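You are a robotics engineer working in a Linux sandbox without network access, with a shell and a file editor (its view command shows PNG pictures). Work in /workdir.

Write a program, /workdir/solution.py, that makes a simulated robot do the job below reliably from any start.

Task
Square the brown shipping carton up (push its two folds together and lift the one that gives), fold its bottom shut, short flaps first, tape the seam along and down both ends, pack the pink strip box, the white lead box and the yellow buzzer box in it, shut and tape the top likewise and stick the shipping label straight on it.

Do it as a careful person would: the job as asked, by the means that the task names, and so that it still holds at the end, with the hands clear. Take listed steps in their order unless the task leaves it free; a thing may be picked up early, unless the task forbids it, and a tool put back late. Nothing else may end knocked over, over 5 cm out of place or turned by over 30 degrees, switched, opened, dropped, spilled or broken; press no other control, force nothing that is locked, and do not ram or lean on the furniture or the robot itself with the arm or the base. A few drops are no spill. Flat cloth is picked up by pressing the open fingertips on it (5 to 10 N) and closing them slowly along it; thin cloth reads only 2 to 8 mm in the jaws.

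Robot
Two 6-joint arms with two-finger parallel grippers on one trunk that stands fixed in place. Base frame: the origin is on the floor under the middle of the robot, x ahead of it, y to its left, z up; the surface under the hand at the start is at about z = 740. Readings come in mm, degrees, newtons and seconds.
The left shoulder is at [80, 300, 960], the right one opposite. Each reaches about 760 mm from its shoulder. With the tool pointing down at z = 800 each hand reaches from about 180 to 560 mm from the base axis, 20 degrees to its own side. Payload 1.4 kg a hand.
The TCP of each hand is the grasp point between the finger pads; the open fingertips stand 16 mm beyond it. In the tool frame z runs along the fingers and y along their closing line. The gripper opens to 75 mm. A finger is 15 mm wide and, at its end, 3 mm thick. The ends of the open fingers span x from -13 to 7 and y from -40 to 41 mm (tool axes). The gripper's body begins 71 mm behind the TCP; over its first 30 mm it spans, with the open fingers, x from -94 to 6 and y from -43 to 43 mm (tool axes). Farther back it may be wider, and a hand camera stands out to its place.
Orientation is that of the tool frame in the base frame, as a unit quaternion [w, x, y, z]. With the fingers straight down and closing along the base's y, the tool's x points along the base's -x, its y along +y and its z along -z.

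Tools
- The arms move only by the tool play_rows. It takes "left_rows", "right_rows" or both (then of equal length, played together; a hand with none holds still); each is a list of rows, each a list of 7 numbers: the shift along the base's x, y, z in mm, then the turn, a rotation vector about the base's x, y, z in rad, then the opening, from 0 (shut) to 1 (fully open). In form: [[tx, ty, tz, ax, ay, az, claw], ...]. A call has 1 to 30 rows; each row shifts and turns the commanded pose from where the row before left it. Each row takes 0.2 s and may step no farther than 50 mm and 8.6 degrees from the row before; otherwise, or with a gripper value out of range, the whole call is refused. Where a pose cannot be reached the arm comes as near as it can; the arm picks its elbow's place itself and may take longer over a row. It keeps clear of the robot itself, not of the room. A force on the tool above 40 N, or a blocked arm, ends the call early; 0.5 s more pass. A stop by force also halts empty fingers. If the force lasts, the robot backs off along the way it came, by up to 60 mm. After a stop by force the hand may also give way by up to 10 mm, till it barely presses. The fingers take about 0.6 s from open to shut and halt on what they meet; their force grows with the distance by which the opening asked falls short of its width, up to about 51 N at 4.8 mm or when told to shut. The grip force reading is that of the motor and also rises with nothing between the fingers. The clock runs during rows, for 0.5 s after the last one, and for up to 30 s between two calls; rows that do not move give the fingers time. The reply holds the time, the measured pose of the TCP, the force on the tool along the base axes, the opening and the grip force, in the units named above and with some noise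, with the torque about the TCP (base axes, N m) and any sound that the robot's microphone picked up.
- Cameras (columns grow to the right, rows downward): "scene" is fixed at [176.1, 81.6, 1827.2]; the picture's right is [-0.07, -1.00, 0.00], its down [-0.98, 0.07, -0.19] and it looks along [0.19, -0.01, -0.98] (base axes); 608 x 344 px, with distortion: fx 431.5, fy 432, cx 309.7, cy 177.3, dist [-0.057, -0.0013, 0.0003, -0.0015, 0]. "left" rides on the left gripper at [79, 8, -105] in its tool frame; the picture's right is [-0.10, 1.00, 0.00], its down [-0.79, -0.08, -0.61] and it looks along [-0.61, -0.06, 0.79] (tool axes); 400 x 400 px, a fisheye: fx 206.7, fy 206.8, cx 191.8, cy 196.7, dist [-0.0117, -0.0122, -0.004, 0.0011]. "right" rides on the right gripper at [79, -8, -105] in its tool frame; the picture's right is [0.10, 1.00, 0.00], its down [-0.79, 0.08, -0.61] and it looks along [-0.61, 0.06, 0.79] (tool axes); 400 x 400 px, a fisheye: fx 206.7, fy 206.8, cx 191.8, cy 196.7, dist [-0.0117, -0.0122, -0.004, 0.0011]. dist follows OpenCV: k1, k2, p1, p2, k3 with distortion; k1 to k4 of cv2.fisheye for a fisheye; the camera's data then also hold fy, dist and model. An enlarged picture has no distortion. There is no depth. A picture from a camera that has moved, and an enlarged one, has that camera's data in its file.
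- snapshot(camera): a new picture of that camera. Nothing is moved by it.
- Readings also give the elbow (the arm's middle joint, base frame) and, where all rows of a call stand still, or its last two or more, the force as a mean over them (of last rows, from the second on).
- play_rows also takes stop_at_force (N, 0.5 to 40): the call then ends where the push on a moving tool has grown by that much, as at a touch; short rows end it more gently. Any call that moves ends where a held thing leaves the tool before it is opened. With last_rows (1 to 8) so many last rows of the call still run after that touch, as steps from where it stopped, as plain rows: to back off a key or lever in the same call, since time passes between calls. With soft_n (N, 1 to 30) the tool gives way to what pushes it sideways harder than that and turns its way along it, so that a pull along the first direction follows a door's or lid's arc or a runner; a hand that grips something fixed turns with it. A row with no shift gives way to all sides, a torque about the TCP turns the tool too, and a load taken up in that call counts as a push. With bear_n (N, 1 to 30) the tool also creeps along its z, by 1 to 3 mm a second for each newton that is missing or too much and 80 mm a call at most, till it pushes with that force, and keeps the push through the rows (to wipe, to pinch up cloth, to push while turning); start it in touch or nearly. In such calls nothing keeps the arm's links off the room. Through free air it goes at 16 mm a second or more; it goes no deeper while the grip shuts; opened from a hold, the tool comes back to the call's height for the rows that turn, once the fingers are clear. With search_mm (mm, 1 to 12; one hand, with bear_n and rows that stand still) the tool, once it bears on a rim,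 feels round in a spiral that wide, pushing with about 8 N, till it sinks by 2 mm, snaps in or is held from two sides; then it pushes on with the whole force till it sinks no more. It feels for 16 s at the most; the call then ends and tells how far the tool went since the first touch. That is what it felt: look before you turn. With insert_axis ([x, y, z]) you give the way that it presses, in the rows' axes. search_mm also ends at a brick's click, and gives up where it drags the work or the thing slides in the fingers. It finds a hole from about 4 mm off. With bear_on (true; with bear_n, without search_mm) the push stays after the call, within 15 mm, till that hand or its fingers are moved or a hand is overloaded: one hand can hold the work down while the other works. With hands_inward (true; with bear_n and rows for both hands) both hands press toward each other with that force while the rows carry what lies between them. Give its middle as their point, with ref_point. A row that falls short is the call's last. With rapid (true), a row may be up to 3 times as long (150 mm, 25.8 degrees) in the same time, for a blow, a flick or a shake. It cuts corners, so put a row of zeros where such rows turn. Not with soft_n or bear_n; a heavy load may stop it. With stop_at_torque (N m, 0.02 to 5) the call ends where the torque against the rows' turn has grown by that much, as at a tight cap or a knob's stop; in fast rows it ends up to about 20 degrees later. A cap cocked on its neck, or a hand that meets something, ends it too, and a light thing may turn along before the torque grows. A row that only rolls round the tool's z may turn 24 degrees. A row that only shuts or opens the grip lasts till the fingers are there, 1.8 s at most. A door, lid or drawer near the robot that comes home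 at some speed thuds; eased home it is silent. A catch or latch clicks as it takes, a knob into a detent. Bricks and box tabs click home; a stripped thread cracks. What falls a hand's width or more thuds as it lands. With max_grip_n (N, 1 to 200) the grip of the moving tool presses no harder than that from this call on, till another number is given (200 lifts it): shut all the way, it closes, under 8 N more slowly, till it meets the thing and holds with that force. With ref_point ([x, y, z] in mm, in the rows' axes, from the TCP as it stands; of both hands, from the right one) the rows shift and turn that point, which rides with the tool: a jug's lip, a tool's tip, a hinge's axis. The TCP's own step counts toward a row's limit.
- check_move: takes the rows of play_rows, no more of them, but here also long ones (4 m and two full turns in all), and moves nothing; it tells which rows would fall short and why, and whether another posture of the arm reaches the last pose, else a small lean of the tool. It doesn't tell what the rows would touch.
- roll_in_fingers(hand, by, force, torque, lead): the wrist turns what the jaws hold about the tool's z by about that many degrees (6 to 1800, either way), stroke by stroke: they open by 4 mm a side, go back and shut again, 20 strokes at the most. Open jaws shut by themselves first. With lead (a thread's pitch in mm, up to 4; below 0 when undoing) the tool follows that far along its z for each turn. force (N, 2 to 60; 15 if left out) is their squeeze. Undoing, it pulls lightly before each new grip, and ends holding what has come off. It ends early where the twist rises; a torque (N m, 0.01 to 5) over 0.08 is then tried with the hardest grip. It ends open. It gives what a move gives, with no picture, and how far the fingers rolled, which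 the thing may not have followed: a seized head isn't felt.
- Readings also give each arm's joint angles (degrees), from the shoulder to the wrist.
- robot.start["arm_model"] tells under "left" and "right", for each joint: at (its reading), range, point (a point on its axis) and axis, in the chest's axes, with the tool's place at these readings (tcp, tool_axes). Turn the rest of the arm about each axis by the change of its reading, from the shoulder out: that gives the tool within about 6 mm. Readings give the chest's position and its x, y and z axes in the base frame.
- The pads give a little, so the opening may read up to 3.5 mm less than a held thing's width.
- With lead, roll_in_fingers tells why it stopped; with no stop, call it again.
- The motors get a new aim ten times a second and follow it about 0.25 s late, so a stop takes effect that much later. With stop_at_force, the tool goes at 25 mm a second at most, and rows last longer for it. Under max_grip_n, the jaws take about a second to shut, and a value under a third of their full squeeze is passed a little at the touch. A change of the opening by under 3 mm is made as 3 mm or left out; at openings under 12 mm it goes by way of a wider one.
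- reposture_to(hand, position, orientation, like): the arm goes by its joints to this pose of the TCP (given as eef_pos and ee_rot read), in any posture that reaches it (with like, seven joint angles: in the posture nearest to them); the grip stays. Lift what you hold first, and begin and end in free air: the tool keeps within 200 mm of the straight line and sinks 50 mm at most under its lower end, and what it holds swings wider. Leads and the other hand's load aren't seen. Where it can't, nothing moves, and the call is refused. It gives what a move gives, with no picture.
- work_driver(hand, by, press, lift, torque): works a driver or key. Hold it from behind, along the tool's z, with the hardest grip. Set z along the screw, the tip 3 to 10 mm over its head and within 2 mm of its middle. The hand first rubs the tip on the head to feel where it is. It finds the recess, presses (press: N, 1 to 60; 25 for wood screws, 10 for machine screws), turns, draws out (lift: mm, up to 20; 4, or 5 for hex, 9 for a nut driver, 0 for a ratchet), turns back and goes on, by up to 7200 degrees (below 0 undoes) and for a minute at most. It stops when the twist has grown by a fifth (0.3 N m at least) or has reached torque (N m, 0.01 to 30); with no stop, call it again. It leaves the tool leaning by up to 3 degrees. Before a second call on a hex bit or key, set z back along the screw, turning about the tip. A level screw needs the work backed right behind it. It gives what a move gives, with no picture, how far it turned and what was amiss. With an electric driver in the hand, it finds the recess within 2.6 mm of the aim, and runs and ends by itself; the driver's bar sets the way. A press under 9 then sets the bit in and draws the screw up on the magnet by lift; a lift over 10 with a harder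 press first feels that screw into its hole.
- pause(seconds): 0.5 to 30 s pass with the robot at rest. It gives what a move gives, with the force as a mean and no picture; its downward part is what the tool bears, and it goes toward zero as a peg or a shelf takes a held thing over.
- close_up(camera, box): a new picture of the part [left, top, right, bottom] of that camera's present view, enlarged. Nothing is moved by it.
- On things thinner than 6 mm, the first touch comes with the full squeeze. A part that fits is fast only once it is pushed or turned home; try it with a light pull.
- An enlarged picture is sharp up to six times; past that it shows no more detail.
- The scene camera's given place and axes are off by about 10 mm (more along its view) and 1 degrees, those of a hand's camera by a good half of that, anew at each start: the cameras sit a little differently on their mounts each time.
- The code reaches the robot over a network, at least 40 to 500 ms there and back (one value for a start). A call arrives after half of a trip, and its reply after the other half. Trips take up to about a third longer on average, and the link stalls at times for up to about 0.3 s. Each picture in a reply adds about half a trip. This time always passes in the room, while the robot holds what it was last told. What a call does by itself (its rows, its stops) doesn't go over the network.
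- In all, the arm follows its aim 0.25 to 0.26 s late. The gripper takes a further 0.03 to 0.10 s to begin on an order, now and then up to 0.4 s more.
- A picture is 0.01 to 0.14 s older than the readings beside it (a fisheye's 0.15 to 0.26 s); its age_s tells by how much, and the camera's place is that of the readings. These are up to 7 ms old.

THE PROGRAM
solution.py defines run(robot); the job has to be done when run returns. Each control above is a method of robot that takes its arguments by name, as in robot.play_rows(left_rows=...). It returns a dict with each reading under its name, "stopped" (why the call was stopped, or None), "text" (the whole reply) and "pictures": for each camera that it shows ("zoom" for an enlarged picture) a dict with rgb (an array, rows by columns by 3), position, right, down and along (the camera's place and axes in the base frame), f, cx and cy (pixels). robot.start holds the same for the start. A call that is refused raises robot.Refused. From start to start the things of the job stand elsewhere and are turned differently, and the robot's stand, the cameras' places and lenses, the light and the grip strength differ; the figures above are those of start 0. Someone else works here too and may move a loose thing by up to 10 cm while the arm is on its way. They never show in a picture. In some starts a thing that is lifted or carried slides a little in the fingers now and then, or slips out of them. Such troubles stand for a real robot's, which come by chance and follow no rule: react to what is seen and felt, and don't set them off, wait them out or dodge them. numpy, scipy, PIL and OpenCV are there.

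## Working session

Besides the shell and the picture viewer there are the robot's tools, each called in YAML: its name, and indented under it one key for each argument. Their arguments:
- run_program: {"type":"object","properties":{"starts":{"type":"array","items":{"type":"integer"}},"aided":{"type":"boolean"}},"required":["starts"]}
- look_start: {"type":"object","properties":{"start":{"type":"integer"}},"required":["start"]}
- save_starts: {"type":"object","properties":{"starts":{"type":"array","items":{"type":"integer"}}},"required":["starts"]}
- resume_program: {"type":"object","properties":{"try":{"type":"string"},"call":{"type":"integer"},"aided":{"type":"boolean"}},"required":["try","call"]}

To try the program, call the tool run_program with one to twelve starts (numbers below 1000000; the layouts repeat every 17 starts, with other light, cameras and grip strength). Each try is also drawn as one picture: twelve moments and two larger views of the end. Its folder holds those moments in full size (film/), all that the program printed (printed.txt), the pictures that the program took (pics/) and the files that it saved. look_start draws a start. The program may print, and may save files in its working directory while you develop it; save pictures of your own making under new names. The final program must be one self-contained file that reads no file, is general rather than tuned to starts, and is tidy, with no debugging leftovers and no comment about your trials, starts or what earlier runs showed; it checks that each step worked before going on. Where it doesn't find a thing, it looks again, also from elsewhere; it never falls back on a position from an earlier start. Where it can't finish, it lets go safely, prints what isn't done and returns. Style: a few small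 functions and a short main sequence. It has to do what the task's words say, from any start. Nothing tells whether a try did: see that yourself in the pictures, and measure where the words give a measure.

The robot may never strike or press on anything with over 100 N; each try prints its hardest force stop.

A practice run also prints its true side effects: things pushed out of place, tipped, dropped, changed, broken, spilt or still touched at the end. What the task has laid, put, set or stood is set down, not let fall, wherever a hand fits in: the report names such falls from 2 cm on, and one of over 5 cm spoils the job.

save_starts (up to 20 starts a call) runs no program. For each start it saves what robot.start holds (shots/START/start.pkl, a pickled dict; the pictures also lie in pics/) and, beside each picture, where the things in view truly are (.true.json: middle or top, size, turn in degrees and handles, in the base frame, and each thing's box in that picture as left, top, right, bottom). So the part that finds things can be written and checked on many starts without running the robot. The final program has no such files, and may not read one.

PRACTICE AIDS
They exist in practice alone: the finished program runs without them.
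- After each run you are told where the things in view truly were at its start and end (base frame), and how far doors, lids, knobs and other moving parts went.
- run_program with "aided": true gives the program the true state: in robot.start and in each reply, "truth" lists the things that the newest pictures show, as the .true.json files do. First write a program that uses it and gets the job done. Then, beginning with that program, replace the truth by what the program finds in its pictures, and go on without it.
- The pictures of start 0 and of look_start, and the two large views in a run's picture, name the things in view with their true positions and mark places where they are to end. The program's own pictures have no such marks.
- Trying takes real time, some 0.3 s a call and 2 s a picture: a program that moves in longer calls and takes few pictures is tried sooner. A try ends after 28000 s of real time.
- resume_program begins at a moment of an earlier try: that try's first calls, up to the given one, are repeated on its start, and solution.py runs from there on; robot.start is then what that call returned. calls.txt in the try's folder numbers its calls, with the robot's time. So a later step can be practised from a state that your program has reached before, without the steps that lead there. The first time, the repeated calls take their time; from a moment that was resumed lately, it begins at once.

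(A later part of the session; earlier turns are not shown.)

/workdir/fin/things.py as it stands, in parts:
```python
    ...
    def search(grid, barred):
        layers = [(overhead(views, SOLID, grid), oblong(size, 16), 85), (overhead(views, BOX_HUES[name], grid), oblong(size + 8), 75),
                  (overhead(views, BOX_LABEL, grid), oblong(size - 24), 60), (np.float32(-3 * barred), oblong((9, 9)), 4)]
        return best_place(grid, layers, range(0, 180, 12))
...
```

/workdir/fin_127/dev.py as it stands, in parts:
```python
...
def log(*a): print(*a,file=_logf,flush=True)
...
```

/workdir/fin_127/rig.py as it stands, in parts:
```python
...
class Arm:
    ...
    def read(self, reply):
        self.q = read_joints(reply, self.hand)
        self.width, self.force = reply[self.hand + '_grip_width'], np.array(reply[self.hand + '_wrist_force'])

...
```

View /workdir/runs/130_start116/film.png

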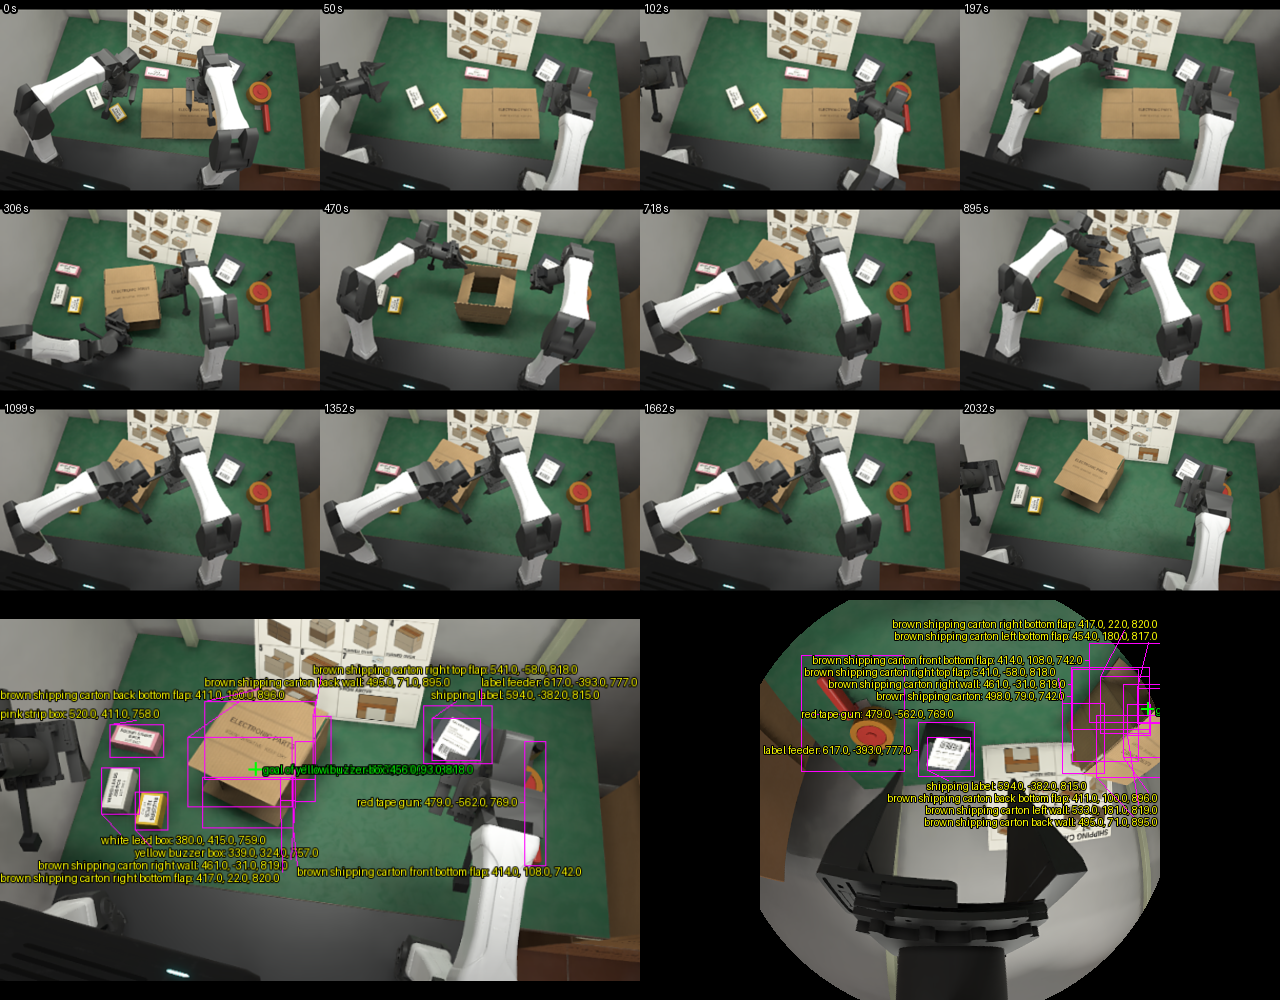

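```bash
cd /workdir && cat fin/rig.py
```

```text
from kin import *
from cam import *
from plan import *

JOINT_LAG = vec(0.3, 1.0, 0.9, 0.7, 0.9, 0.6)
JOINT_GIVE = vec(0.06, 0.085, 0.06, 0.42, 0.65, 0.5)
JOINT_SPRING = np.radians(vec(80, 80, 80, 10, 10, 10))
MOST_TRIM = vec(3.5, 3.5, 3.5, 14, 14, 8)
TIP = vec(-3, 0, 16)


class Failed(Exception):
    """A step of the job did not work."""


def check(fine, what):
    if not fine:
        raise Failed(what)


def weight_torques(hand, q):
    """Rough torque (N m) of the arm's own weight about each joint."""
    T, points, directions = chain(hand, q)
    masses = vec(1.3, 0.9, 0.45, 0.35, 0.55, 0.1)
    places = np.vstack([(points[1:4] + points[2:5]) / 2, apply(T, [(-44, 0, -150), (-44, 0, -90), (70, 0, -110)])])
    first = [0, 0, 1, 2, 3, 4]
    moments = np.array([masses[k:] @ (places[k:] - points[j]) for j, k in enumerate(first)])
    return 0.00981 * (moments[:, 0] * directions[:, 1] - moments[:, 1] * directions[:, 0])


class Arm:
    """One arm: its calibration, its aim, the push it keeps up and what was last commanded."""

    def __init__(self, hand, reply):
        self.hand = hand
        self.offset, self.mount = np.zeros(6), np.eye(4)
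        self.claw = min(1.0, reply[hand + '_grip_width'] / 75)
        self.least_width, self.adrift = 0.0, False
        self.carry(None)
        self.read(reply)
        self.rest_here(reply)

    def carry(self, name, grip=np.eye(4), spheres=(), weight=0.0, middle=(0, 0, 0), point=None):
        """Note what the hand holds with this grip: spheres round it, its weight, its middle and its working point."""
        back = inv(grip)
        self.load, self.hold, self.held = name, grip, [(*apply(back, sphere[:3]), sphere[3]) for sphere in spheres]
        self.weight, self.weight_at, self.point = weight, apply(back, middle), TIP if point is None else apply(back, point)

    def rest_here(self, reply):
        """At the start and after a stop, the commanded pose is the measured one."""
        self.sent = read_pose(reply, self.hand)
        self.push, self.lead, self.trim = np.zeros(3), np.zeros(6), np.zeros(6)
        self.aim = self.at()

    def read(self, reply):
        self.q = read_joints(reply, self.hand)
        self.width, self.force = reply[self.hand + '_grip_width'], np.array(reply[self.hand + '_wrist_force'])

    def error(self, q):
        return self.offset + JOINT_GIVE * weight_torques(self.hand, q)

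    def strain(self):
        """Degrees by which the joints trail their command beyond friction."""
        trail = joints_for(self.hand, self.sent)[0] - self.q
        return trail - np.clip(trail, -JOINT_LAG, JOINT_LAG)

    def at(self):
        """Where the tool truly is."""
        return chain(self.hand, self.q + self.error(self.q) - JOINT_GIVE * JOINT_SPRING * self.strain())[0]

    def motor_joints(self, T):
        q = joints_for(self.hand, T)[0]
        return q - self.error(q)

    def margin(self, T):
        q, free = joints_for(self.hand, T)
        q = q - self.offset
        return min((q - JOINT_LOW).min(), (JOINT_HIGH - q).min()) + min(0.0, free + 2)

    def comfort(self, T):
        """Like margin, but it also shuns a nearly straight elbow, which is weak and ill calibrated."""
        return min(self.margin(T), (joints_for(self.hand, T)[0][2] - 34) / 2)

    def effort(self, q, push):
        """Extra joint angles that make the tool push with this force and bear its load."""
        T, points, directions = chain(self.hand, q)
        moments = np.cross(apply(T, self.point) - points, push) + np.cross(apply(T, self.weight_at) - points, self.weight * Z)
        return (moments * directions).sum(1) / 1000 * (1 / JOINT_SPRING + JOINT_GIVE)

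    def command(self, T, push):
        """The pose to command, led a little so that joint friction does not leave the tool behind."""
        q = self.motor_joints(T)
        self.lead = np.clip(self.lead + np.clip(4 * (q - self.motor_joints(self.aim)), -1.2, 1.2), -JOINT_LAG, JOINT_LAG)
        self.aim, self.push = T, push
        return self.pose_for(q + self.lead + self.trim + self.effort(q, push))

    def pose_for(self, q):
        return chain(self.hand, np.clip(q, JOINT_LOW + 0.7, JOINT_HIGH - 0.7))[0]

    def row(self, T):
        step = np.r_[T[:3, 3] - self.sent[:3, 3], rotvec(T[:3, :3] @ self.sent[:3, :3].T), self.claw]
        self.sent, self.least_width = T, 0.0 if self.claw else self.least_width
        return step.tolist()


class Rig:
    def __init__(self, robot):
        self.robot, self.reply = robot, robot.start
        self.arms = {hand: Arm(hand, robot.start) for hand in SIDE}
        self.blocks, self.things, self.scene_shift = {}, {}, np.eye(4)
        self.moved = self.corners_bent = False
        self.scene = self.edge = self.wall = self.carton = self.last_seen = self.gun_home = None

    def take(self, reply):
        self.reply = reply
        for arm in self.arms.values():
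            arm.read(reply)

    def send(self, commands, restarts=300, **options):
        """Play commanded poses, one a row; steps that are too long for a row are split. Tells whether nothing stopped them."""
        check(restarts, 'an arm cannot get any farther')
        fine = {h: [self.arms[h].sent] for h in commands}
        for goals in zip(*commands.values()):
            starts = [poses[-1] for poses in fine.values()]
            parts = int(max(max(gap(a, b) / vec(48, 8.3)) for a, b in zip(starts, goals))) + 1
            for poses, a, b in zip(fine.values(), starts, goals):
                poses += [blend(a, b, (k + 1) / parts) for k in range(parts)]
        for i in range(1, len(poses), 30):
            self.take(self.robot.play_rows(**{h + '_rows': [self.arms[h].row(T) for T in fine[h][i:i + 30]] for h in fine}, **options))
            stop, self.moved = self.reply['stopped'] or '', True
            short = re.findall(r'(left|right) hand out of reach.*?row (\d+).*?short by ([\d.]+)', self.reply['text'])
            slipped = [h for h, arm in self.arms.items() if arm.width < arm.least_width]
            log('STOP', stop, short, slipped) if stop or short or slipped else 0  #D
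            if 'left the tool' in stop and not slipped:
                row = min(i + int(re.search(r'row (\d+)', stop)[1]), len(poses) - 1)
                rest = {h: fine[h][row:] if h in fine else [arm.sent] * (len(poses) - row) for h, arm in self.arms.items()}
                for h, arm in self.arms.items():
                    arm.sent = read_pose(self.reply, h)
                return self.send(rest, restarts - 1, **options)
            for arm in self.arms.values() if stop else ():
                arm.rest_here(self.reply)
            check(not slipped, 'something slipped out of the fingers')
            if stop:
                return False
            if short:
                row = i + int(short[0][1])
                for h in fine:
                    self.arms[h].sent = fine[h][row - 1]
                for h, _, missing in short:
                    before, aim = fine[h][row - 2:row]
                    self.arms[h].sent, self.arms[h].adrift = blend(aim, before, min(1, float(missing) / max(1, gap(aim, before)[0]))), True
                return row < len(poses) and self.send({h: fine[h][row:] for h in fine}, restarts - 1, **options)
        return True

    def anchor(self, hand):
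        """After a row that fell short the commanded pose is not known; this sets it anew, in free air."""
        arm = self.arms[hand]
        x, y, z, w = Rotation.from_matrix(arm.sent[:3, :3]).as_quat()
        with suppress(self.robot.Refused):
            self.take(self.robot.reposture_to(hand=hand, position=arm.sent[:3, 3].tolist(), orientation=[w, x, y, z], like=list(self.reply[hand + '_joint angles'])))
            arm.adrift = False
        log('ANCHOR', hand, arm.adrift, joints_for(hand, arm.sent)[0] - arm.q, self.reply['text'][:200])  #D

    def move(self, paths, claw=None, push=None, speed=100.0, spin=25.0, rest=0, **options):
        """Both hands pass their poses together, at mm and degrees a second at most, and build up a push."""
        size = max(len(p) if isinstance(p, list) else 1 for p in paths.values())

        def spread(first, values):
            values = [first] + (values if isinstance(values, list) else [values])
            return values + values[-1:] * (size + 1 - len(values))
        pushes = {h: spread(self.arms[h].push, (push or {}).get(h, self.arms[h].push)) for h in paths}
        paths = {h: spread(self.arms[h].aim, p) for h, p in paths.items()}
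        seconds = [max(max(*(gap(paths[h][k], paths[h][k + 1]) / vec(speed, spin)),
                           np.linalg.norm(pushes[h][k + 1] - pushes[h][k]) / 20, 1e-4) for h in paths) for k in range(size)]
        clock = np.r_[0, np.cumsum(seconds)]
        marks = np.interp(np.linspace(0, clock[-1], int(np.ceil(clock[-1] / 0.2)) + 1)[1:], clock, np.arange(size + 1))
        marks = [(min(int(m), size - 1), m - min(int(m), size - 1)) for m in list(marks) + [size] * rest]
        commands = {}
        for h, p in paths.items():
            arm, f = self.arms[h], pushes[h]
            arm.claw = (claw or {}).get(h, arm.claw)
            poses = [blend(p[k], p[k + 1], s) for k, s in marks]
            worst = min(poses, key=arm.margin)
            log('UNREACHABLE', h, worst[:3, 3], joints_for(h, worst)) if arm.margin(worst) < 0 else 0  #D
            check(arm.margin(worst) > min(0, arm.margin(arm.aim)) - 9, 'the %s hand cannot reach its place' % h)
            commands[h] = [arm.command(T, f[k] + s * (f[k + 1] - f[k])) for T, (k, s) in zip(poses, marks)]
        return self.send(commands, **options)

    def room(self, hand, skip=()):
        """A function that tells how far spheres of this arm keep from everything known."""
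        other = self.arms['left' if hand == 'right' else 'right']
        others = whole_arm(other.hand, other.aim, other.width, other.held)
        blocks = FIXED + [b for name, b in self.blocks.items() if name not in skip]
        return lambda spheres: clearance(spheres, blocks, others)

    def travel(self, hand, goal, claw=None, speed=170, spin=35):
        """A planned move through free air."""
        arm = self.arms[hand]
        width = max(arm.width, 75 * (claw or 0))
        way, free = plan_path(joints_for(hand, arm.aim)[0], joints_for(hand, goal)[0], lambda q: balls(hand, q, width, arm.held), self.room(hand))
        log('TIGHT', hand, free, goal[:3, 3]) if free < 0 else 0  #D
        if self.move({hand: [chain(hand, q)[0] for q in way]}, None if claw is None else {hand: claw}, speed=speed, spin=spin) and arm.adrift:
            self.anchor(hand)

    def settle(self, *hands, within=2.0, tries=3):
        """Small corrections in free air until the tools are at their aims."""
        for _ in range(tries):
            commands = {}
            for h in hands:
                arm = self.arms[h]
                if np.linalg.norm(apply(arm.at(), arm.point) - apply(arm.aim, arm.point)) > within:
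                    goal = arm.motor_joints(arm.aim)
                    held = arm.trim + arm.effort(goal, arm.push)
                    miss, pull = goal - arm.q, joints_for(h, arm.sent)[0] - held - arm.q
                    way = np.sign(miss)
                    lead = way * np.clip(way * pull, 0.7 * JOINT_LAG, 3 * JOINT_LAG)
                    arm.lead = np.where(np.abs(miss) > 0.15, lead, pull - miss)
                    commands[h] = [arm.pose_for(goal + arm.lead + held)]
            if not commands:
                break
            self.send(commands)

    def firm(self, paths, push=None, bearing=None, limit=1.0, **options):
        """Like move, but after each pose the command is led by what the tools lag, except along a bearing direction."""
        for goals in zip(*paths.values()):
            if not self.move(dict(zip(paths, goals)), push=push, **options):
                return False
            for h in paths:
                arm, free = self.arms[h], (bearing or {}).get(h, np.zeros(3))
                off = apply(arm.at(), arm.point) - apply(arm.aim, arm.point)
                miss = arm.motor_joints(shifted(arm.aim, free * (free @ off))) - arm.q
                arm.trim = np.clip(arm.trim + 0.8 * (miss - np.clip(miss, -0.3, 0.3)), -limit * MOST_TRIM, limit * MOST_TRIM)
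        return True

    def relax(self, *hands):
        for h in hands:
            self.arms[h].trim = np.zeros(6)

    def grip(self, claw, **options):
        for h, opening in claw.items():
            self.arms[h].claw = opening
        return self.send({h: [self.arms[h].sent] for h in claw}, **options)

    def look(self, camera, box=None):
        """A picture, taken at rest, with the camera's corrected pose."""
        if self.moved and camera in self.arms:
            self.take(self.robot.pause(seconds=0.5))
            self.moved = False
        if box is None:
            reply = self.robot.snapshot(camera=camera)
        else:
            reply = self.robot.close_up(camera=camera, box=[int(b) for b in box])
        view = View(reply['pictures'][camera if box is None else 'zoom'])
        view.camera, view.given = camera, view.T
        view.arms = {h: copy.copy(arm) for h, arm in self.arms.items()}
        view.truth, view.time = reply.get('truth'), self.reply['time']  #D
        self.correct(view)
        return view

    def correct(self, view):
        if view.camera in view.arms:
            arm = view.arms[view.camera]
            view.T = arm.at() @ inv(chain(arm.hand, arm.q)[0]) @ view.given @ arm.mount
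        else:
            view.T = self.scene_shift @ view.given
```

```bash
cd /workdir && H=300 python3 lk.py 130_start116 26 28 29 slr; cat fin/hands.py
```

```text
from rig import *

ROLLER = vec(141.5, -50.5, 0)
SHORT_FOLD = [(150, 40, 52, 26, 15), (105, 40, 52, 26, 15), (85, 40, 50, 26, 15), (70, 38, 44, 28, 15), (60, 22, 24, 32, 8), (56, 8, -3, 38, 3), (60, 0, -27, 42, 0)]


def tool(p, z, x=None, y=None, point=TIP):
    """Tool pose with the fingertips at p and the fingers along z."""
    R = axes(z, x=x, y=y)
    return pose(np.asarray(p, float) - R @ point, R)


def slanted(azimuth, tilt):
    """The direction that leans from straight down toward an azimuth."""
    return turn(Z, azimuth) @ turn(Y, -tilt) @ -Z


def aimed(p, azimuth, tilt, roll=0):
    fingers = slanted(azimuth, tilt)
    return tool(p, fingers, x=turn(fingers, roll) @ -Z)


def azimuth_of(v):
    return np.degrees(np.arctan2(v[1], v[0]))


def natural(hand, p, tilt):
    """The hand leaning away from its shoulder, and turned so that it keeps off the other hand."""
    azimuth = azimuth_of(p - arm_base(hand))
    return aimed(p, azimuth, tilt, 0.6 * azimuth)


def seam_frame(x, y, z, swivel=0):
    """Frame of a carton's opening: x along the seam to the right, y away from the robot."""
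    return pose((x, y, z), turn(Z, swivel - 90))


def end_tool(S, hand, p, slope, lean=0):
    """A hand that reaches in from its own end of the opening S, jaws across the seam; p's x counts toward that end."""
    end = -SIDE[hand]
    R = turn(X, lean) @ axes(slanted(0, -end * slope), x=vec(end, 0, -1))
    return S @ pose(vec(*p) * (end, 1, 1) - R @ TIP, R)


def short_tool(S, hand, stage):
    """A hand on its way to folding the short flap at its end."""
    return end_tool(S, hand, SHORT_FOLD[stage][:3], *SHORT_FOLD[stage][3:])


def fold_tools(F, angle, out=(0, 0), up=0):
    """Both hands on the two folds of the lying carton, whose walls stand at this angle; F lies under its lower wall."""
    astride = np.interp(angle, (45, 86), (0, 1))
    fold = vec(111 + out[1] - 7 * astride, -25, 7 + up + 5 * astride) + turn(Y, -angle) @ (150, 0, 0)
    right = tool(fold, slanted(0, -30 - angle / 8), x=-Y, point=TIP + (0, 9, 0))
    return {'left': F @ tool((-115 - out[0], -25, 2 + up), slanted(0, 35), x=-Y), 'right': F @ about(fold, right[:3, 1], -10) @ right}


def lip_tool(S, off, deep=22):
    """The left hand's jaws round the upper flap of a lying carton, coming from above and from the left."""
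    along, across = turn(X, -28) @ -Z, turn(X, -28) @ Y
    return S @ pose((0, 77, 77) + along * deep + across * off, axes(along * np.cos(0.66) + X * np.sin(0.66), x=-X))


def hang_tool(S):
    """The left hand that holds the standing carton by its far flap."""
    return S @ pose((0, 77, 55), axes(slanted(0, 38), x=-X))


def wall_tool(S, angle, off=10, z=-20):
    """The left hand's far finger outside the left wall, which stands at this angle."""
    p = vec(-110, 75, z) + turn(Z, angle) @ (-100, off, 0)
    return end_tool(S, 'left', (-p[0], p[1] - 38, z), 48)


def flap_tool(S, angle=0, height=54, out=88):
    """The left hand's fingers astride the far flap, which is folded by this angle."""
    return about(apply(S, (0, 77, 0)), S[:3, 0], angle) @ end_tool(S, 'left', (out, 77, height), 69)


def bridge_tool(S, p):
    """The right hand lying over both short flaps."""
    return S @ tool(p, slanted(194, 47), x=turn(Z, 14) @ (-1, 0, 1))


def near_tool(S, angle, height):
    """The open right hand's near fingertip on the near flap, which is folded by this angle."""
    return end_tool(S, 'right', vec(-25, -39, 0) + turn(X, -angle) @ (0, -5, height), 34)


def corner_tool(S, hand, out=0, shy=0):
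    """Open jaws round an upright edge of the carton: the far left one, or the near right one, where shy keeps the hand off the robot's trunk."""
    end, swivel = -SIDE[hand], azimuth_of(S[:3, 1])
    outward = unit((end, -end, 0))
    azimuth, twist, tilt = (45 - 0.75 * swivel, 12 - 0.5 * swivel, 48) if hand == 'left' else (20 - 0.6 * swivel + 25 * shy, -8, 48 - 13 * shy)
    return S @ tool(vec(end * 114, -end * 79, -26) + outward * (out - 21), slanted(azimuth_of(-outward) + azimuth, tilt), y=-turn(Z, twist + 90) @ outward)


def clamp_tool(K, hand, out=0):
    """Open fingertips on an end wall of the carton whose middle is K."""
    end = -SIDE[hand]
    R = turn(X, -33) @ axes((-end * np.cos(0.244), np.sin(0.244), 0), x=Y)
    return K @ pose(vec(end * (114 + out), -25, 8) - R @ TIP, R)


def gun_at(S, along, height, lean):
    """Pose of the tape gun whose roller is at this place over the seam and which runs to the left."""
    R = turn(Y, lean) @ np.column_stack([-Z, X, -Y])
    return S @ pose((along, 0, height) - R @ ROLLER, R)


def side_tool(S, p):
    """The left hand reaching onto the carton from its far side."""
    return aimed(apply(S, p), azimuth_of(S[:3, 1]) - 143, 60, -60)


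def box_grip(size, off, tilt, deep=17):
    return tool((-off, 0, size[2] / 2 - deep), slanted(0, tilt), x=X)


def label_grip(azimuth, pitch, deep=14):
    return tool((deep - 57, 0, 0), slanted(azimuth, 90 - pitch), y=Z)


GRIP_TO_TAPE = tool((-42, -17, -5), slanted(0, 15), x=X, point=np.zeros(3))
```

View /workdir/pics/m.png

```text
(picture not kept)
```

```bash
cd /workdir && grep -h "bridge t" runs/12[5-9]_start*/log.txt runs/130_start*/log.txt | awk '{print}' | sed 's/.*err//' | awk '{gsub(/[\[\]]/," "); print $3, $1, $2}' | sort -n | awk '{printf "%s(%s,%s) ", $1,$2,$3}' | fold -w 200; echo; grep -n "bridge t" runs/12[5-9]_start*/log.txt runs/130_start*/log.txt | awk -F'err' '{s=$2; gsub(/[\[\]]/," ",s); split(s,a," "); if(a[3]>11||a[3]<-8) print $0}' | cut -c1-170
```

```text
-24.6(-5.6,-10.9) -10.3(-3.,-4.1) -9.8(-3.2,-3.3) -9.6(-3.2,-4.6) -8.9(-0.6,-4.4) -8.4(-2.1,-2.9) -8.2(-2.,-3.5) -8.1(-0.6,-3.8) -8.1(-1.2,-3.8) -7.8(-1.1,-3.2) -7.8(-1.6,-4.3) -7.7(-2.3,-3.5) -7.2(-2
.6,-3.7) -7.(-2.6,-2.7) -6.9(-0.1,-3.7) -6.8(-2.6,-5.9) -6.7(-2.3,-4.5) -6.7(-3.5,-5.4) -6.6(-0.,-3.7) -6.3(-2.7,-3.5) -6.3(0.1,-2.3) -6.1(-3.7,-0.8) -6.(-0.1,-5.2) -5.9(-2.9,-2.2) -5.8(-1.2,-2.7) -5.
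8(-1.4,-3.5) -5.8(-2.7,0.2) -5.7(-2.3,-4.1) -5.7(-2.7,-1.8) -5.7(-4.1,-2.6) -5.5(-2.5,-1.2) -5.5(-4.8,-3.8) -5.4(-2.1,-2.1) -5.4(-2.4,-4.6) -5.3(-5.1,-3.2) -5.2(-2.7,-3.4) -5.1(-2.8,-1.9) -5.(-1.8,1.1
) -5.(-3.2,-1.4) -4.9(-3.9,-4.3) -4.8(-3.2,-3.9) -4.8(-3.3,-3.) -4.7(-1.7,-3.) -4.6(-1.1,-1.3) -4.6(-5.1,-4.) -4.5(-2.2,-2.1) -4.5(-4.2,-2.8) -4.4(-2.,-2.7) -4.4(-3.5,-2.7) -4.4(-3.5,-3.2) -4.4(-3.6,-
2.2) -4.4(-4.5,-2.8) -4.3(-2.5,-0.9) -4.2(-2.9,-2.) -4.2(-3.1,-2.1) -4.2(-3.3,-4.7) -4.2(-4.4,-0.6) -4.1(-2.6,-1.9) -3.8(-4.,-3.) -3.7(-3.5,-2.6) -3.7(-4.2,-3.2) -3.4(-3.2,-1.7) -3.3(-5.7,-1.7) -3.1(-
4.3,-2.8) -3.1(-4.7,-2.1) -2.9(-2.9,-2.8) -2.6(-3.7,-3.4) -2.5(-2.5,-4.2) -2.5(-3.5,-1.7) -2.2(-3.9,-1.7) -2.2(-5.1,-2.) -2.1(-1.6,-2.3) -1.2(-2.1,-1.2) -0.9(-0.6,-2.6) -0.7(-3.1,-3.1) -0.7(-4.6,-2.4)
 -0.5(-3.3,-1.2) -0.4(-4.3,-3.5) -0.3(-3.8,-0.3) 0.5(-4.2,-1.8) 1.3(-1.5,-0.8) 1.5(-3.5,-0.4) 2.4(-5.5,-0.5) 2.9(-1.9,0.5) 3.(-3.1,0.1) 20.4(-7.8,0.2) 25.(-4.1,0.3) 48.(1.6,3.1) 
runs/126_start51/log.txt:68:   bridge t340 r at [364.1  -8.3 923.5] err [-3.2 -4.6 -9.6] 2.3deg F [-0.2  0.6  6.1] w 0.0
runs/126_start56/log.txt:207:   bridge t925 r at [384.3 -18.8 878.6] err [-7.8  0.2 20.4] 3.9deg F [-2.4 -5.4 13. ] w 0.0
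runs/126_start63/log.txt:232:   bridge t1003 r at [386.1 -16.8 883.1] err [-4.1  0.3 25. ] 3.6deg F [-1.7 -4.1 13.5] w 0.0
runs/126_start66/log.txt:117:   bridge t543 r at [362.4  -9.4 923.3] err [-3.2 -3.3 -9.8] 2.1deg F [0.1 0.6 5.1] w 0.0
runs/127_start75/log.txt:89:   bridge t450 r at [334.2   4.7 924.2] err [-0.6 -4.4 -8.9] 2.2deg F [-0.7  0.2  5.3] w 0.0
runs/127_start84/log.txt:94:   bridge t532 r at [367.1  -9.  925. ] err [-0.6 -3.8 -8.1] 2.4deg F [0.1 0.2 5.3] w 0.0
runs/129_start91/log.txt:211:   bridge t1108 r at [380.5  -5.1 847.8] err [ -3.   -4.1 -10.3] 1.7deg F [-0.6  0.2  5.2] w 0.0
runs/129_start94/log.txt:74:   bridge t368 r at [348.6  -8.6 924.7] err [-2.1 -2.9 -8.4] 1.9deg F [-0.6  0.8  5. ] w 0.0
runs/130_start116/log.txt:90:   bridge t490 r at [361.8 -24.8 981.1] err [ 1.6  3.1 48. ] 6.0deg F [-3.5 -4.6 22. ] w 0.0
runs/130_start116/log.txt:91:   bridge t495 r at [354.6 -38.8 908.5] err [ -5.6 -10.9 -24.6] 6.3deg F [-0.6  0.7  5.6] w 0.0
runs/130_start117/log.txt:82:   bridge t378 r at [366.2  -5.9 924.9] err [-2.  -3.5 -8.2] 2.1deg F [-0.3  1.5  5.4] w 0.0
runs/130_start118/log.txt:119:   bridge t557 r at [366.7  -3.7 925. ] err [-1.2 -3.8 -8.1] 2.1deg F [0.7 0.9 6.4] w 0.0
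```

```bash
cd /workdir && python3 - <<'E'
import re,glob
for st in (3,8):
    out=[]
    for f in sorted(glob.glob('runs/12[5-9]_start*/log.txt')+glob.glob('runs/130_start*/log.txt')):
        L=open(f).read().split('\n')
        for i,l in enumerate(L):
            if l.startswith('== %d '%st):
                m=[x for x in L[:i] if ' fit ' in x][-1]
                g=re.search(r'w=(\d+).*l=(-?\d+) r=(-?\d+)',m)
                out.append((int(g[2]),int(g[3]),int(g[1]),f[5:-8]))
                break
    out.sort()
    print(st,len(out),'l',[o[0] for o in out]); print('r',sorted(o[1] for o in out)); print(out[:5])
E
grep -h "short t" runs/12[5-9]_start*/log.txt runs/130_start*/log.txt | awk -F'err' '{s=$2; gsub(/[\[\]]/," ",s); split(s,a," "); if(a[3]>12) print $0}' | cut -c1-140; cat fin/handle.py
```

```text
3 46 l [44, 51, 55, 55, 56, 56, 56, 56, 56, 56, 57, 57, 60, 61, 61, 62, 62, 62, 62, 62, 62, 62, 62, 63, 63, 63, 63, 63, 63, 63, 63, 64, 64, 64, 64, 64, 65, 65, 65, 65, 65, 65, 65, 66, 66, 66]
r [63, 63, 63, 63, 63, 64, 64, 64, 64, 64, 64, 65, 65, 65, 65, 65, 66, 66, 67, 68, 69, 69, 70, 71, 71, 73, 74, 75, 75, 75, 76, 77, 78, 78, 81, 81, 83, 84, 86, 87, 89, 90, 91, 96, 99, 102]
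[(44, 64, 85, '130_start116'), (51, 65, 87, '130_start105'), (55, 75, 87, '127_start71'), (55, 87, 88, '130_start115'), (56, 66, 87, '129_start85')]
8 41 l [63, 63, 63, 63, 63, 63, 64, 64, 64, 64, 64, 64, 64, 64, 64, 64, 65, 65, 65, 65, 65, 65, 65, 65, 65, 65, 65, 65, 65, 66, 66, 66, 66, 66, 66, 66, 67, 67, 67, 68, 68]
r [62, 62, 62, 63, 63, 63, 63, 63, 63, 63, 63, 63, 63, 63, 63, 63, 63, 64, 64, 64, 64, 64, 64, 64, 64, 64, 64, 64, 64, 64, 64, 64, 65, 65, 65, 65, 65, 65, 66, 67, 67]
[(63, 63, 92, '126_start57'), (63, 63, 92, '127_start70'), (63, 63, 93, '126_start51'), (63, 64, 93, '126_start67'), (63, 65, 92, '130_start102')]
   short t486 l at [393.3   5.3 919. ] err [19.3 -5.4 18.2] 6.9deg F [-1.5 -1.1  4.9] w 0.0
   short t338 l at [394.3   7.7 914.1] err [13.6 -2.1 13.2] 4.8deg F [-0.6 -1.3  3.8] w 0.0
   short t319 l at [438.6   0.1 942.7] err [ 38.  -16.3  41.8] 12.4deg F [ 3.  -1.8  8.4] w 0.0
   short t409 l at [424.3  11.  928.8] err [ 31.6 -11.5  27.9] 9.6deg F [0.9 0.1 6.2] w 0.0
   short t371 l at [407.7  -2.  925.4] err [27.3 -6.7 24.5] 8.0deg F [-0.8 -0.2  6. ] w 0.0
   short t360 l at [439.2  -7.6 939.8] err [33.3 -9.2 38.9] 10.9deg F [2.1 0.2 8.1] w 0.0
   short t422 r at [ 438.  -145.6  951.2] err [32.   0.9 50.3] 11.1deg F [-1.8 -5.3 20.7] w 0.0
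   short t405 l at [424.5 -75.1 931.5] err [30.9 -9.9 30.6] 9.6deg F [ 3.9 -1.7  4.6] w 0.0
   short t441 r at [ 423.6 -221.3  948.5] err [37.4 -9.7 47.6] 12.2deg F [-4.  -8.3 22.6] w 0.0
from world import *

GUN_BALLS = vec((-135, -17, 0, 22), (-95, -17, 0, 22), (-50, -17, 0, 25), (36, 8, 0, 58), (100, -30, 0, 30), (138, -48, 0, 28))
BOX_PLACES = {'white': ((-50, 14), 34, 10), 'yellow': ((58, 14), -26, -18), 'pink': ((0, -12), 0, -2)}
Handling = namedtuple('Handling', 'hand width claw squeeze hover height load')
HANDLING = {'gun': Handling('right', 22, 0.75, 200, 80, 30, (GUN_BALLS, 4.7, (20, -5, 0), ROLLER)),
            **{name: Handling('left', size[1] - 1, 1, 25, 60, 52, ([(x * (size[0] / 2 - 25), 0, 0, 30) for x in (-1, 0, 1)], 1.5)) for name, size in BOXES.items()}}


def grip_ease(rig, name, T, grip, *ignored):
    """How easily the hand takes a thing at T with this grip."""
    how = HANDLING[name]
    return ease(rig, how.hand, [shifted(T @ grip, z * Z) for z in (0, how.hover)], solid(rig, name, *ignored), 75 * how.claw)


def pick(rig, name, grip):
    """Lift a thing off the table; tells whether the hand has it."""
    how = HANDLING[name]
    arm, T = rig.arms[how.hand], reach_thing(rig, how.hand, name, shifted(grip, how.hover * Z), how.claw)
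    if T is None:
        return False
    for height in (30, 0):
        rig.move({how.hand: shifted(T @ grip, height * Z)}, speed=60)
        rig.settle(how.hand)
    if arrived(rig, how.hand):
        rig.grip({how.hand: 0}, max_grip_n=how.squeeze)
    status(rig, 'grip', [how.hand])  #D
    if abs(arm.width - how.width) > 5:
        rig.grip({how.hand: how.claw}, max_grip_n=200)
        lift(rig, how.hand, by=how.hover * Z)
        return False
    arm.carry(name, grip, *how.load)
    arm.least_width = how.width - 12
    del rig.blocks[name]
    lift(rig, how.hand, by=how.height * Z)
    return True


def release(rig, name):
    """Take the weight off the hand and open it just enough."""
    how = HANDLING[name]
    arm = rig.arms[how.hand]
    arm.carry(None)
    rig.move({how.hand: shifted(arm.at(), Z)})
    rig.grip({how.hand: how.claw if name == 'gun' else (how.width + 14) / 75}, max_grip_n=200)


def put(rig, name, T):
    """Set a held thing down on the table."""
    how = HANDLING[name]
    goal = T @ rig.arms[how.hand].hold
    rig.travel(how.hand, shifted(goal, how.height * Z), speed=120)
    rig.move({how.hand: shifted(goal, 15 * Z)}, speed=70)
    rig.settle(how.hand)
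    rig.move({how.hand: shifted(goal, -4 * Z)}, speed=30)
    release(rig, name)
    remember(rig, name, T)
    lift(rig, how.hand, by=how.hover * Z)
    locate(rig, name)


def let_go(rig):
    """Put back what the hands carry, open them and draw them back."""
    for hand, arm in rig.arms.items():
        if arm.load in HANDLING and arm.width < arm.least_width:
            T = arm.at() @ inv(arm.hold)
            remember(rig, arm.load, pose((*T[:2, 3], rig.things[arm.load][2, 3]), turn(Z, azimuth_of(T[:3, 0]))))
            arm.carry(None)
        arm.least_width, arm.trim = 0.0, np.zeros(6)
    for hand, arm in sorted(rig.arms.items(), key=lambda item: item[1].load is not None):
        with suppress(Failed):
            rig.move({hand: arm.at()}, push={hand: NONE})
            if arm.load is None:
                rig.grip({hand: max(arm.claw, 0.25)}, max_grip_n=200)
            lift(rig, hand, by=40 * Z - 50 * arm.aim[:3, 2])
        with suppress(Failed):
            if arm.load in HANDLING:
                put(rig, arm.load, rig.things[arm.load])
            if arm.load is None:
                arm.carry(None)
                go_to_posture(rig, hand)


def packing_grip(rig, name, B):
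    """The grip on a box at B with which it goes into the carton, and how easily the hand takes it."""
    grips = [pose(R=turn(Z, a)) @ box_grip(BOXES[name], *BOX_PLACES[name][1:]) for a in (0, 180)]
    return max(((grip, grip_ease(rig, name, B, grip)) for grip in grips), key=lambda g: g[1])


def out_of_the_way(name, B):
    corners = apply(B, CUBE * BOXES[name] / 2)
    return corners[:, 1].min() > 280 or corners[:, 0].min() > 570 and corners[:, 1].min() > 100


def parking(rig, name, tried):
    """A grip on a box, not yet tried, and a free place on the left, out of the carton's way, from which the box can be packed."""
    size, B = BOXES[name], rig.things[name]
    others = [rig.blocks[other] for other in (*BOXES, 'carton') if other != name and other in rig.blocks]

    def grip_for(flip, off, tilt, side):
        grip = box_grip(size, off, tilt)
        return pose(R=turn(Z, flip)) @ about(grip[:3, 3], X, side) @ grip

    def place(spot):
        return pose((*spot[:2], TABLE + size[2] / 2), turn(Z, spot[2]))

    def spot_worth(spot):
        P = place(spot)
        rim = apply(P, block(size))
        if not out_of_the_way(name, P) or rim[:, 0].min() < rig.edge + 10 or clearance(np.c_[rim, np.full(len(rim), 22)], others) < 0:
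            return -99
        return min(packing_grip(rig, name, P)[1], grip_ease(rig, name, P, grip))
    grips = [g for g in itertools.product((0, 180), (0, -20, 20), range(-60, 41, 10), (0, -12, 12)) if g[2] + abs(g[3]) < 45 and (name, g[0], g[2]) not in tried]
    way, value = choose(grips, lambda g: 0.04 * abs(g[1]) + 0.06 * abs(g[2]) + 0.3 * abs(g[3]), lambda g: grip_ease(rig, name, B, grip_for(*g)))
    log('parking', name, way, '%.0f' % value)  #D
    if value > 0:
        grip = grip_for(*way)
        spots = itertools.product(range(240, 641, 20), range(310, 511, 15), range(0, 360, 20))
        spot, room = choose(spots, lambda s: 0.01 * np.hypot(s[0] - B[0, 3], s[1] - 400) + 0.5 * abs(np.sin(np.radians(s[2]))), spot_worth)
        log('     to', spot, '%.0f' % room)  #D
        if room > 0:
            tried.add((name, way[0], way[2]))
            return grip, place(spot)


def drag_box(rig, name):
    """Press on a box that the jaws cannot get round and draw it toward the open table."""
    size, B = BOXES[name], rig.things[name]
    by = 75 * unit(vec(430, 300, B[2, 3]) - B[:3, 3])

    def press(way):
        return aimed(apply(B, (size / 2 - (14, 12, 0)) * (*way[:2], 1)), *way[2:])
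    ways = itertools.product((0, -1, 1), (0, -1, 1), range(0, 360, 45), (10, 30, 50), (0, -60, 60))
    way, value = choose(ways, lambda w: abs(w[0]) + abs(w[1]) + 0.05 * w[3], lambda w: ease(rig, 'left', [shifted(press(w), b) for b in (45 * Z, 8 * Z, by + 8 * Z)], solid(rig, name), 0))
    log('drag', name, way, '%.0f' % value)  #D
    check(value > -4, 'the %s box is out of reach' % name)
    rig.travel('left', shifted(press(way), 45 * Z), 0)
    rig.move({'left': shifted(press(way), 10 * Z)})
    rig.settle('left')
    rig.move({'left': press(way)}, push={'left': -4 * Z}, speed=15)
    rig.firm({'left': [shifted(press(way), s * by) for s in (0.3, 0.6, 1)]}, {'left': 2 * unit(by) - 4 * Z}, {'left': Z}, speed=50)
    lift(rig, 'left', by=70 * Z)
    remember(rig, name, shifted(B, by))
    for other in BOXES.keys() & rig.things.keys():
        locate(rig, other)


def clear_site(rig):
    """Move the boxes that lie on another one, are in the carton's way, or cannot be packed from where they are."""
    tried = set()
    for _ in range(12):
        boxes = {name: B for name, B in rig.things.items() if name in BOXES}
        awkward = [name for name, B in boxes.items() if B[2, 3] > TABLE + 40]
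        awkward = awkward or [name for name, B in boxes.items() if not out_of_the_way(name, B) or packing_grip(rig, name, B)[1] < 3]
        if not awkward:
            return
        plans = ((name, parking(rig, name, tried)) for name in sorted(awkward, key=lambda name: -rig.things[name][1, 3]))
        name, plan = next(((name, plan) for name, plan in plans if plan), (awkward[0], None))
        if plan is None:
            drag_box(rig, name)
        elif pick(rig, name, plan[0]):
            put(rig, name, plan[1])
    raise Failed('the boxes could not be moved aside')


def gun_bulk(G):
    return np.c_[apply(G, GUN_BALLS[:, :3]), GUN_BALLS[:, 3]]


def turning_grip(rig, *places):
    """The grip by which the gun is best moved between these places."""
    grips = {tilt: tool((-58, -17, -6), slanted(0, tilt), x=-X, point=NONE) for tilt in range(-5, 51, 5)}
    tilt, value = choose(grips, lambda tilt: 0.1 * abs(tilt - 25), lambda tilt: min(grip_ease(rig, 'gun', G, grips[tilt], 'carton') for G in places))
    log('turning grip', tilt, '%.0f' % value)  #D
    return grips[tilt]


def shift_gun(rig, goal, grip):
    """Set the gun, which lies on its side, down elsewhere."""
    if pick(rig, 'gun', grip):
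        G = rig.things['gun']
        rig.gun_home = G if rig.gun_home is None else rig.gun_home
        rig.move({'right': [shifted(blend(G, goal, s) @ grip, 30 * Z) for s in (0.25, 0.5, 0.75, 1)]})
        put(rig, 'gun', goal)


def gun_stand(rig, turning):
    """A place near the gun from which the hand can take it the way that taping needs; None if its present place will do."""
    home, blocks = rig.things['gun'], solid(rig, 'gun', 'carton')

    def worth(change, grips=(turning, GRIP_TO_TAPE)):
        G = slid(home, change)
        parts = gun_bulk(G)
        fits = min(-315 - (parts[:, 1] + parts[:, 3]).max(), parts[3, 0] - rig.edge - 70, parts[2, 0] - rig.edge, parts[:, 1].min() - rig.wall + 1270) + 10
        fits = min(fits, clearance(parts, blocks[1:]) - 5, *(clearance(gun_bulk(blend(home, G, s)), blocks[1:]) - min(5, clearance(gun_bulk(home), blocks[1:])) + 10 for s in (0.2, 0.4, 0.7)))
        return fits if fits < 0 else min(fits, *(grip_ease(rig, 'gun', G, grip, 'carton') for grip in grips))
    here = worth((0, 0, 0), [GRIP_TO_TAPE])
    if here < 3:
        change, value = choose(itertools.product(range(-220, 81, 20), range(-140, 161, 20), range(-20, 91, 10)), lambda c: 0.02 * np.linalg.norm(c), worth)
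        log('gun stand', change, '%.0f -> %.0f' % (here, value))  #D
        return slid(home, change) if value > here + 8 else None


def take_gun(rig):
    """Pick the gun up the way that taping needs, after turning it on the table if need be."""
    for _ in range(7):
        turning = turning_grip(rig, rig.things['gun'])
        stand = gun_stand(rig, turning)
        if stand is not None:
            shift_gun(rig, stand, turning)
        elif pick(rig, 'gun', GRIP_TO_TAPE):
            rig.gun_home = rig.things['gun'] if rig.gun_home is None else rig.gun_home
            return
    raise Failed('the tape gun could not be picked up')


def see_gun_in_hand(rig):
    """Measure how the gun sits in the fingers."""
    arm, view = rig.arms['right'], rig.look('right')
    view.arms['right'].carry(None)
    grip = inv(held_gun(view, arm.at() @ inv(GRIP_TO_TAPE))) @ arm.at()
    log('    gun sits', apply(GRIP_TO_TAPE @ inv(grip), ROLLER) - ROLLER, gap(grip, GRIP_TO_TAPE))  #D
    check((gap(grip, GRIP_TO_TAPE) < vec(20, 11)).all(), 'the tape gun has slid in the fingers')
    arm.carry('gun', grip, *HANDLING['gun'].load)


def put_gun_back(rig):
    for _ in range(5):
        if rig.gun_home is None or (gap(rig.things['gun'], rig.gun_home) < vec(20, 10)).all():
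            return
        shift_gun(rig, rig.gun_home, turning_grip(rig, rig.gun_home, rig.things['gun']))
    raise Failed('the tape gun is not back in its place')
```

```bash
cd /workdir && python3 - <<'E'
import re,glob
out=[]
for f in sorted(glob.glob('runs/12[4-9]_start*/log.txt')+glob.glob('runs/130_start*/log.txt')):
    t=open(f).read()
    g=re.findall(r'label grip \((-?\d+), (\d+)\) (\S+)',t); a=re.findall(r'label at \(array\(\[\s*(\S+?)\s*,\s*(\S+?)\s*\]\), np.float64\((\S+?)\)',t)
    if g and a:
        s=int(re.search(r'start(\d+)',f)[1])
        out.append((int(g[-1][0]),int(g[-1][1]),s%17,round((float(a[-1][2])%360)-180,1),a[-1][0],a[-1][1],f[5:-8]))
for o in sorted(out): print(*o)
E
grep -n "labellog" -A14 fin/dev.py | head -40; sed -n '/label grip/,$p' runs/130_start102/log.txt | cut -c1-200
```

```text
-10 30 8 -1.2 -3.8 -24.8 130_start110
-10 38 9 -6.6 3.2 -22.9 130_start111
0 30 1 -1.4 -7.1 -27.5 129_start86
0 30 1 0.2 -15.3 -41.7 124_start35
0 30 3 -1.4 -1.4 -31. 127_start71
0 30 3 -0.3 -12.4 -24.3 124_start37
0 30 3 0.3 -5.4 -33.6 130_start105
0 30 5 -1.2 -1.1 -28. 126_start56
0 30 5 -0.2 -3.7 -30.8 130_start107
0 30 5 0.3 0.9 -31.2 127_start73
0 30 6 -2.5 -5.2 -33.7 129_start91
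0 30 6 -1.5 1.3 -34.2 126_start57
0 30 7 0.2 -6.5 -30.7 127_start75
0 30 7 1.2 -5.1 -36.7 130_start109
0 30 8 -0.6 -6.7 -27.6 126_start59
0 30 8 -0.2 -3.7 -30.8 129_start93
0 30 10 -1.7 -1.3 -28. 129_start95
0 30 10 0.2 -7.5 -24.4 124_start44
0 30 11 -0.7 -4. -30.8 124_start45
0 30 11 -0.5 -3.9 -30.8 129_start96
0 30 12 0.3 -2.4 -33.9 129_start97
0 30 14 0.5 -5. -30.7 129_start99
0 30 14 1.0 -4.7 -30.7 127_start82
0 30 14 1.7 -13.1 -27.1 124_start48
0 30 16 -1.9 0.2 -25. 127_start84
0 30 16 -0.8 2.3 -25.2 126_start67
0 30 16 0.2 2.8 -25.2 130_start118
0 38 4 -2.3 -1.9 -31. 129_start89
0 38 4 -2.0 -4.2 -24.7 130_start106
0 38 9 0.0 4. -29.5 127_start77
0 38 9 1.3 3.1 -31.1 126_start60
0 46 13 0.1 -3.6 -30.9 127_start81
0 46 13 0.8 -3.2 -30.9 130_start115
10 30 2 2.7 -0.8 -31. 129_start87
20 30 2 -3.4 -4. -33.8 127_start70
20 30 2 -1.0 -4.3 -33.8 126_start53
20 30 2 -0.8 -3.9 -27.8 130_start104
30 30 15 -3.5 -6.7 -28.3 130_start117
30 30 15 -2.9 -2. -22. 126_start66
30 30 15 -0.8 3.6 -31.1 124_start49
30 38 0 -1.9 -7.1 -24.5 126_start51
40 38 0 -8.1 -5. -25.8 130_start102
40 38 0 4.1 -8.9 -41.4 129_start85
98:def labellog(rig,tag):
99-    V,T=peek(rig,'right','scene'); keep('label_'+tag,V,S=rig.carton.S); t=T.get('shipping label'); R=rig.arms['right']
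100-    log('     label',tag,t and (apply(inv(rig.carton.S)@DEV['G'],t['centre']).round(),'yaw',t['yaw']+yaw_of(DEV['G'])-yaw_of(rig.carton.S),'tilt',t.get('tilt')),'w',R.width)
101-def pack_state(rig):
102-    d={k:v for k,v in rig.__dict__.items() if k not in('robot','arms','scene','carton','reply','last_seen')}
103-    return dict(rig=d,arms={h:a.__dict__ for h,a in rig.arms.items()},scene=rig.scene and {k:v for k,v in rig.scene.__dict__.items() if k not in('arms','colours','free')},carton=rig.carton and (rig.carton.S,rig.carton.angles),dev=dict(DEV))
104-def run_dev(robot):
105-    rig=Rig(Counted(robot)); first=0; RIG.append(rig)
106-    if RESUME:
107-        s=pickle.load(open('/workdir/runs/%s/ck%02d.pkl'%RESUME,'rb')); first=RESUME[1]; rig.__dict__.update(s['rig']); DEV.update(s['dev'])
108-        for h in SIDE: rig.arms[h].__dict__.update(s['arms'][h])
109-        rig.scene=View.__new__(View); rig.scene.__dict__.update(s['scene']); rig.last_seen=rig.carton=s['carton'] and Carton(s['carton'][0],**s['carton'][1])
110-    try:
111-        for k,(step,_) in enumerate(STEPS):
112-            if first<=k<=LAST:
label grip (40, 38) 0.859149306011048
site (0, 0, -10) worth 10
shy 1
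   #78 t1075 slr [ 374.7 -164.2  843. ] yaw 36.7 tip 0 w=92 n=90 f=90 l=89 r=89 fit 0.31 | off [-0.6  1.5] -0.6  tip 0
   slid t1086 l at [480.2 128.3 822.5] err [-2.1  8.2 -3.2] 1.9deg F [3.2 9.8 6.1] w 56.7
   slid t1086 r at [330.  -87.9 828.8] err [ 13.5 -10.9  -0.2] 4.8deg F [ -0.8 -10.4   6.8] w 56.8
STOP stopped in row 4 (right hand): the held thing left the tool; the commanded pose is now the measured one [] []
   #79 t1090 slr [412.2  10.6 843. ] yaw -7.2 tip 0 w=92 n=90 f=90 l=89 r=89 fit 0.33 | off [-0.9  0.3] -0.3  tip 0
    label score 2.49
   #80 t1102 label [ 601. -255.] -13 err [-1.7  0.1] 0.8 ['s', 'r']
     label up (array([241., 180.,  61.]), 'yaw', np.float64(-5.264590424965277), 'tilt', 41) w 0.3
   #82 t1119 slr [412.3  10.5 843. ] yaw -6.8 tip 0 w=92 n=90 f=90 l=89 r=89 fit 0.46 | off [-0.8  0.2] 0.2  tip 0
     label over (array([-18., -19.,  79.]), 'yaw', np.float64(86.26994053718923), 'tilt', 49) w 0.3
   dab t1137 l at [380.6  60.3 862.2] err [-2.4 -6.2  5.8] 2.7deg F [-1.2  0.9 12.1] w 0.0
   dab t1147 l at [383.8  21.9 862.7] err [ 5.6 -4.9  6.2] 2.1deg F [1.  0.3 9.2] w 0.0
   dab t1151 l at [380.9 -19.  862.6] err [ 7.6 -4.1  6.1] 2.5deg F [0.5 0.8 9.2] w 0.0
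   dab t1155 l at [402.4 -19.5 862.8] err [ 7.3 -2.   6.3] 2.3deg F [-0.6 -0.2 10.1] w 0.0
   dab t1160 l at [404.5  19.7 862.4] err [ 4.4 -4.5  6. ] 2.4deg F [0.4 0.7 9.3] w 0.0
   dab t1164 l at [411.   63.5 862.3] err [ 6.  -2.4  5.9] 2.4deg F [-0.1 -0.8  9.7] w 0.0
   dab t1168 l at [356.3  66.3 861.7] err [-5.  -4.8  5.2] 2.0deg F [-3.4  0.9 13.9] w 0.0
   dab t1172 l at [365.1  27.8 862.5] err [ 8.7 -1.6  6.1] 2.5deg F [-0.5  0.6  9.8] w 0.0
   dab t1176 l at [360.2 -15.1 863. ] err [ 8.8 -2.8  6.5] 2.7deg F [-1.   0.8 10. ] w 0.0
     label end (array([ -5., -25.,   2.]), 'yaw', np.float64(81.26994053718923), 'tilt', 0) w 75.0
camera left (-100, 62, 0, 230) 10 1.00
camera right (80, 62, 0, 230) 10 1.00
   #86 t1186 slr [410.4  10.8 843. ] yaw -6.9 tip 0 w=92 n=90 f=90 l=89 r=89 fit 0.28 | off [-2.2  0.5] 0.2  tip 0
    label on top 0.84
    label at (array([ -5. , -25.8]), np.float64(171.8718117647961))
== 12 withdraw call 989 t1186
DONE t1194
call 991
```

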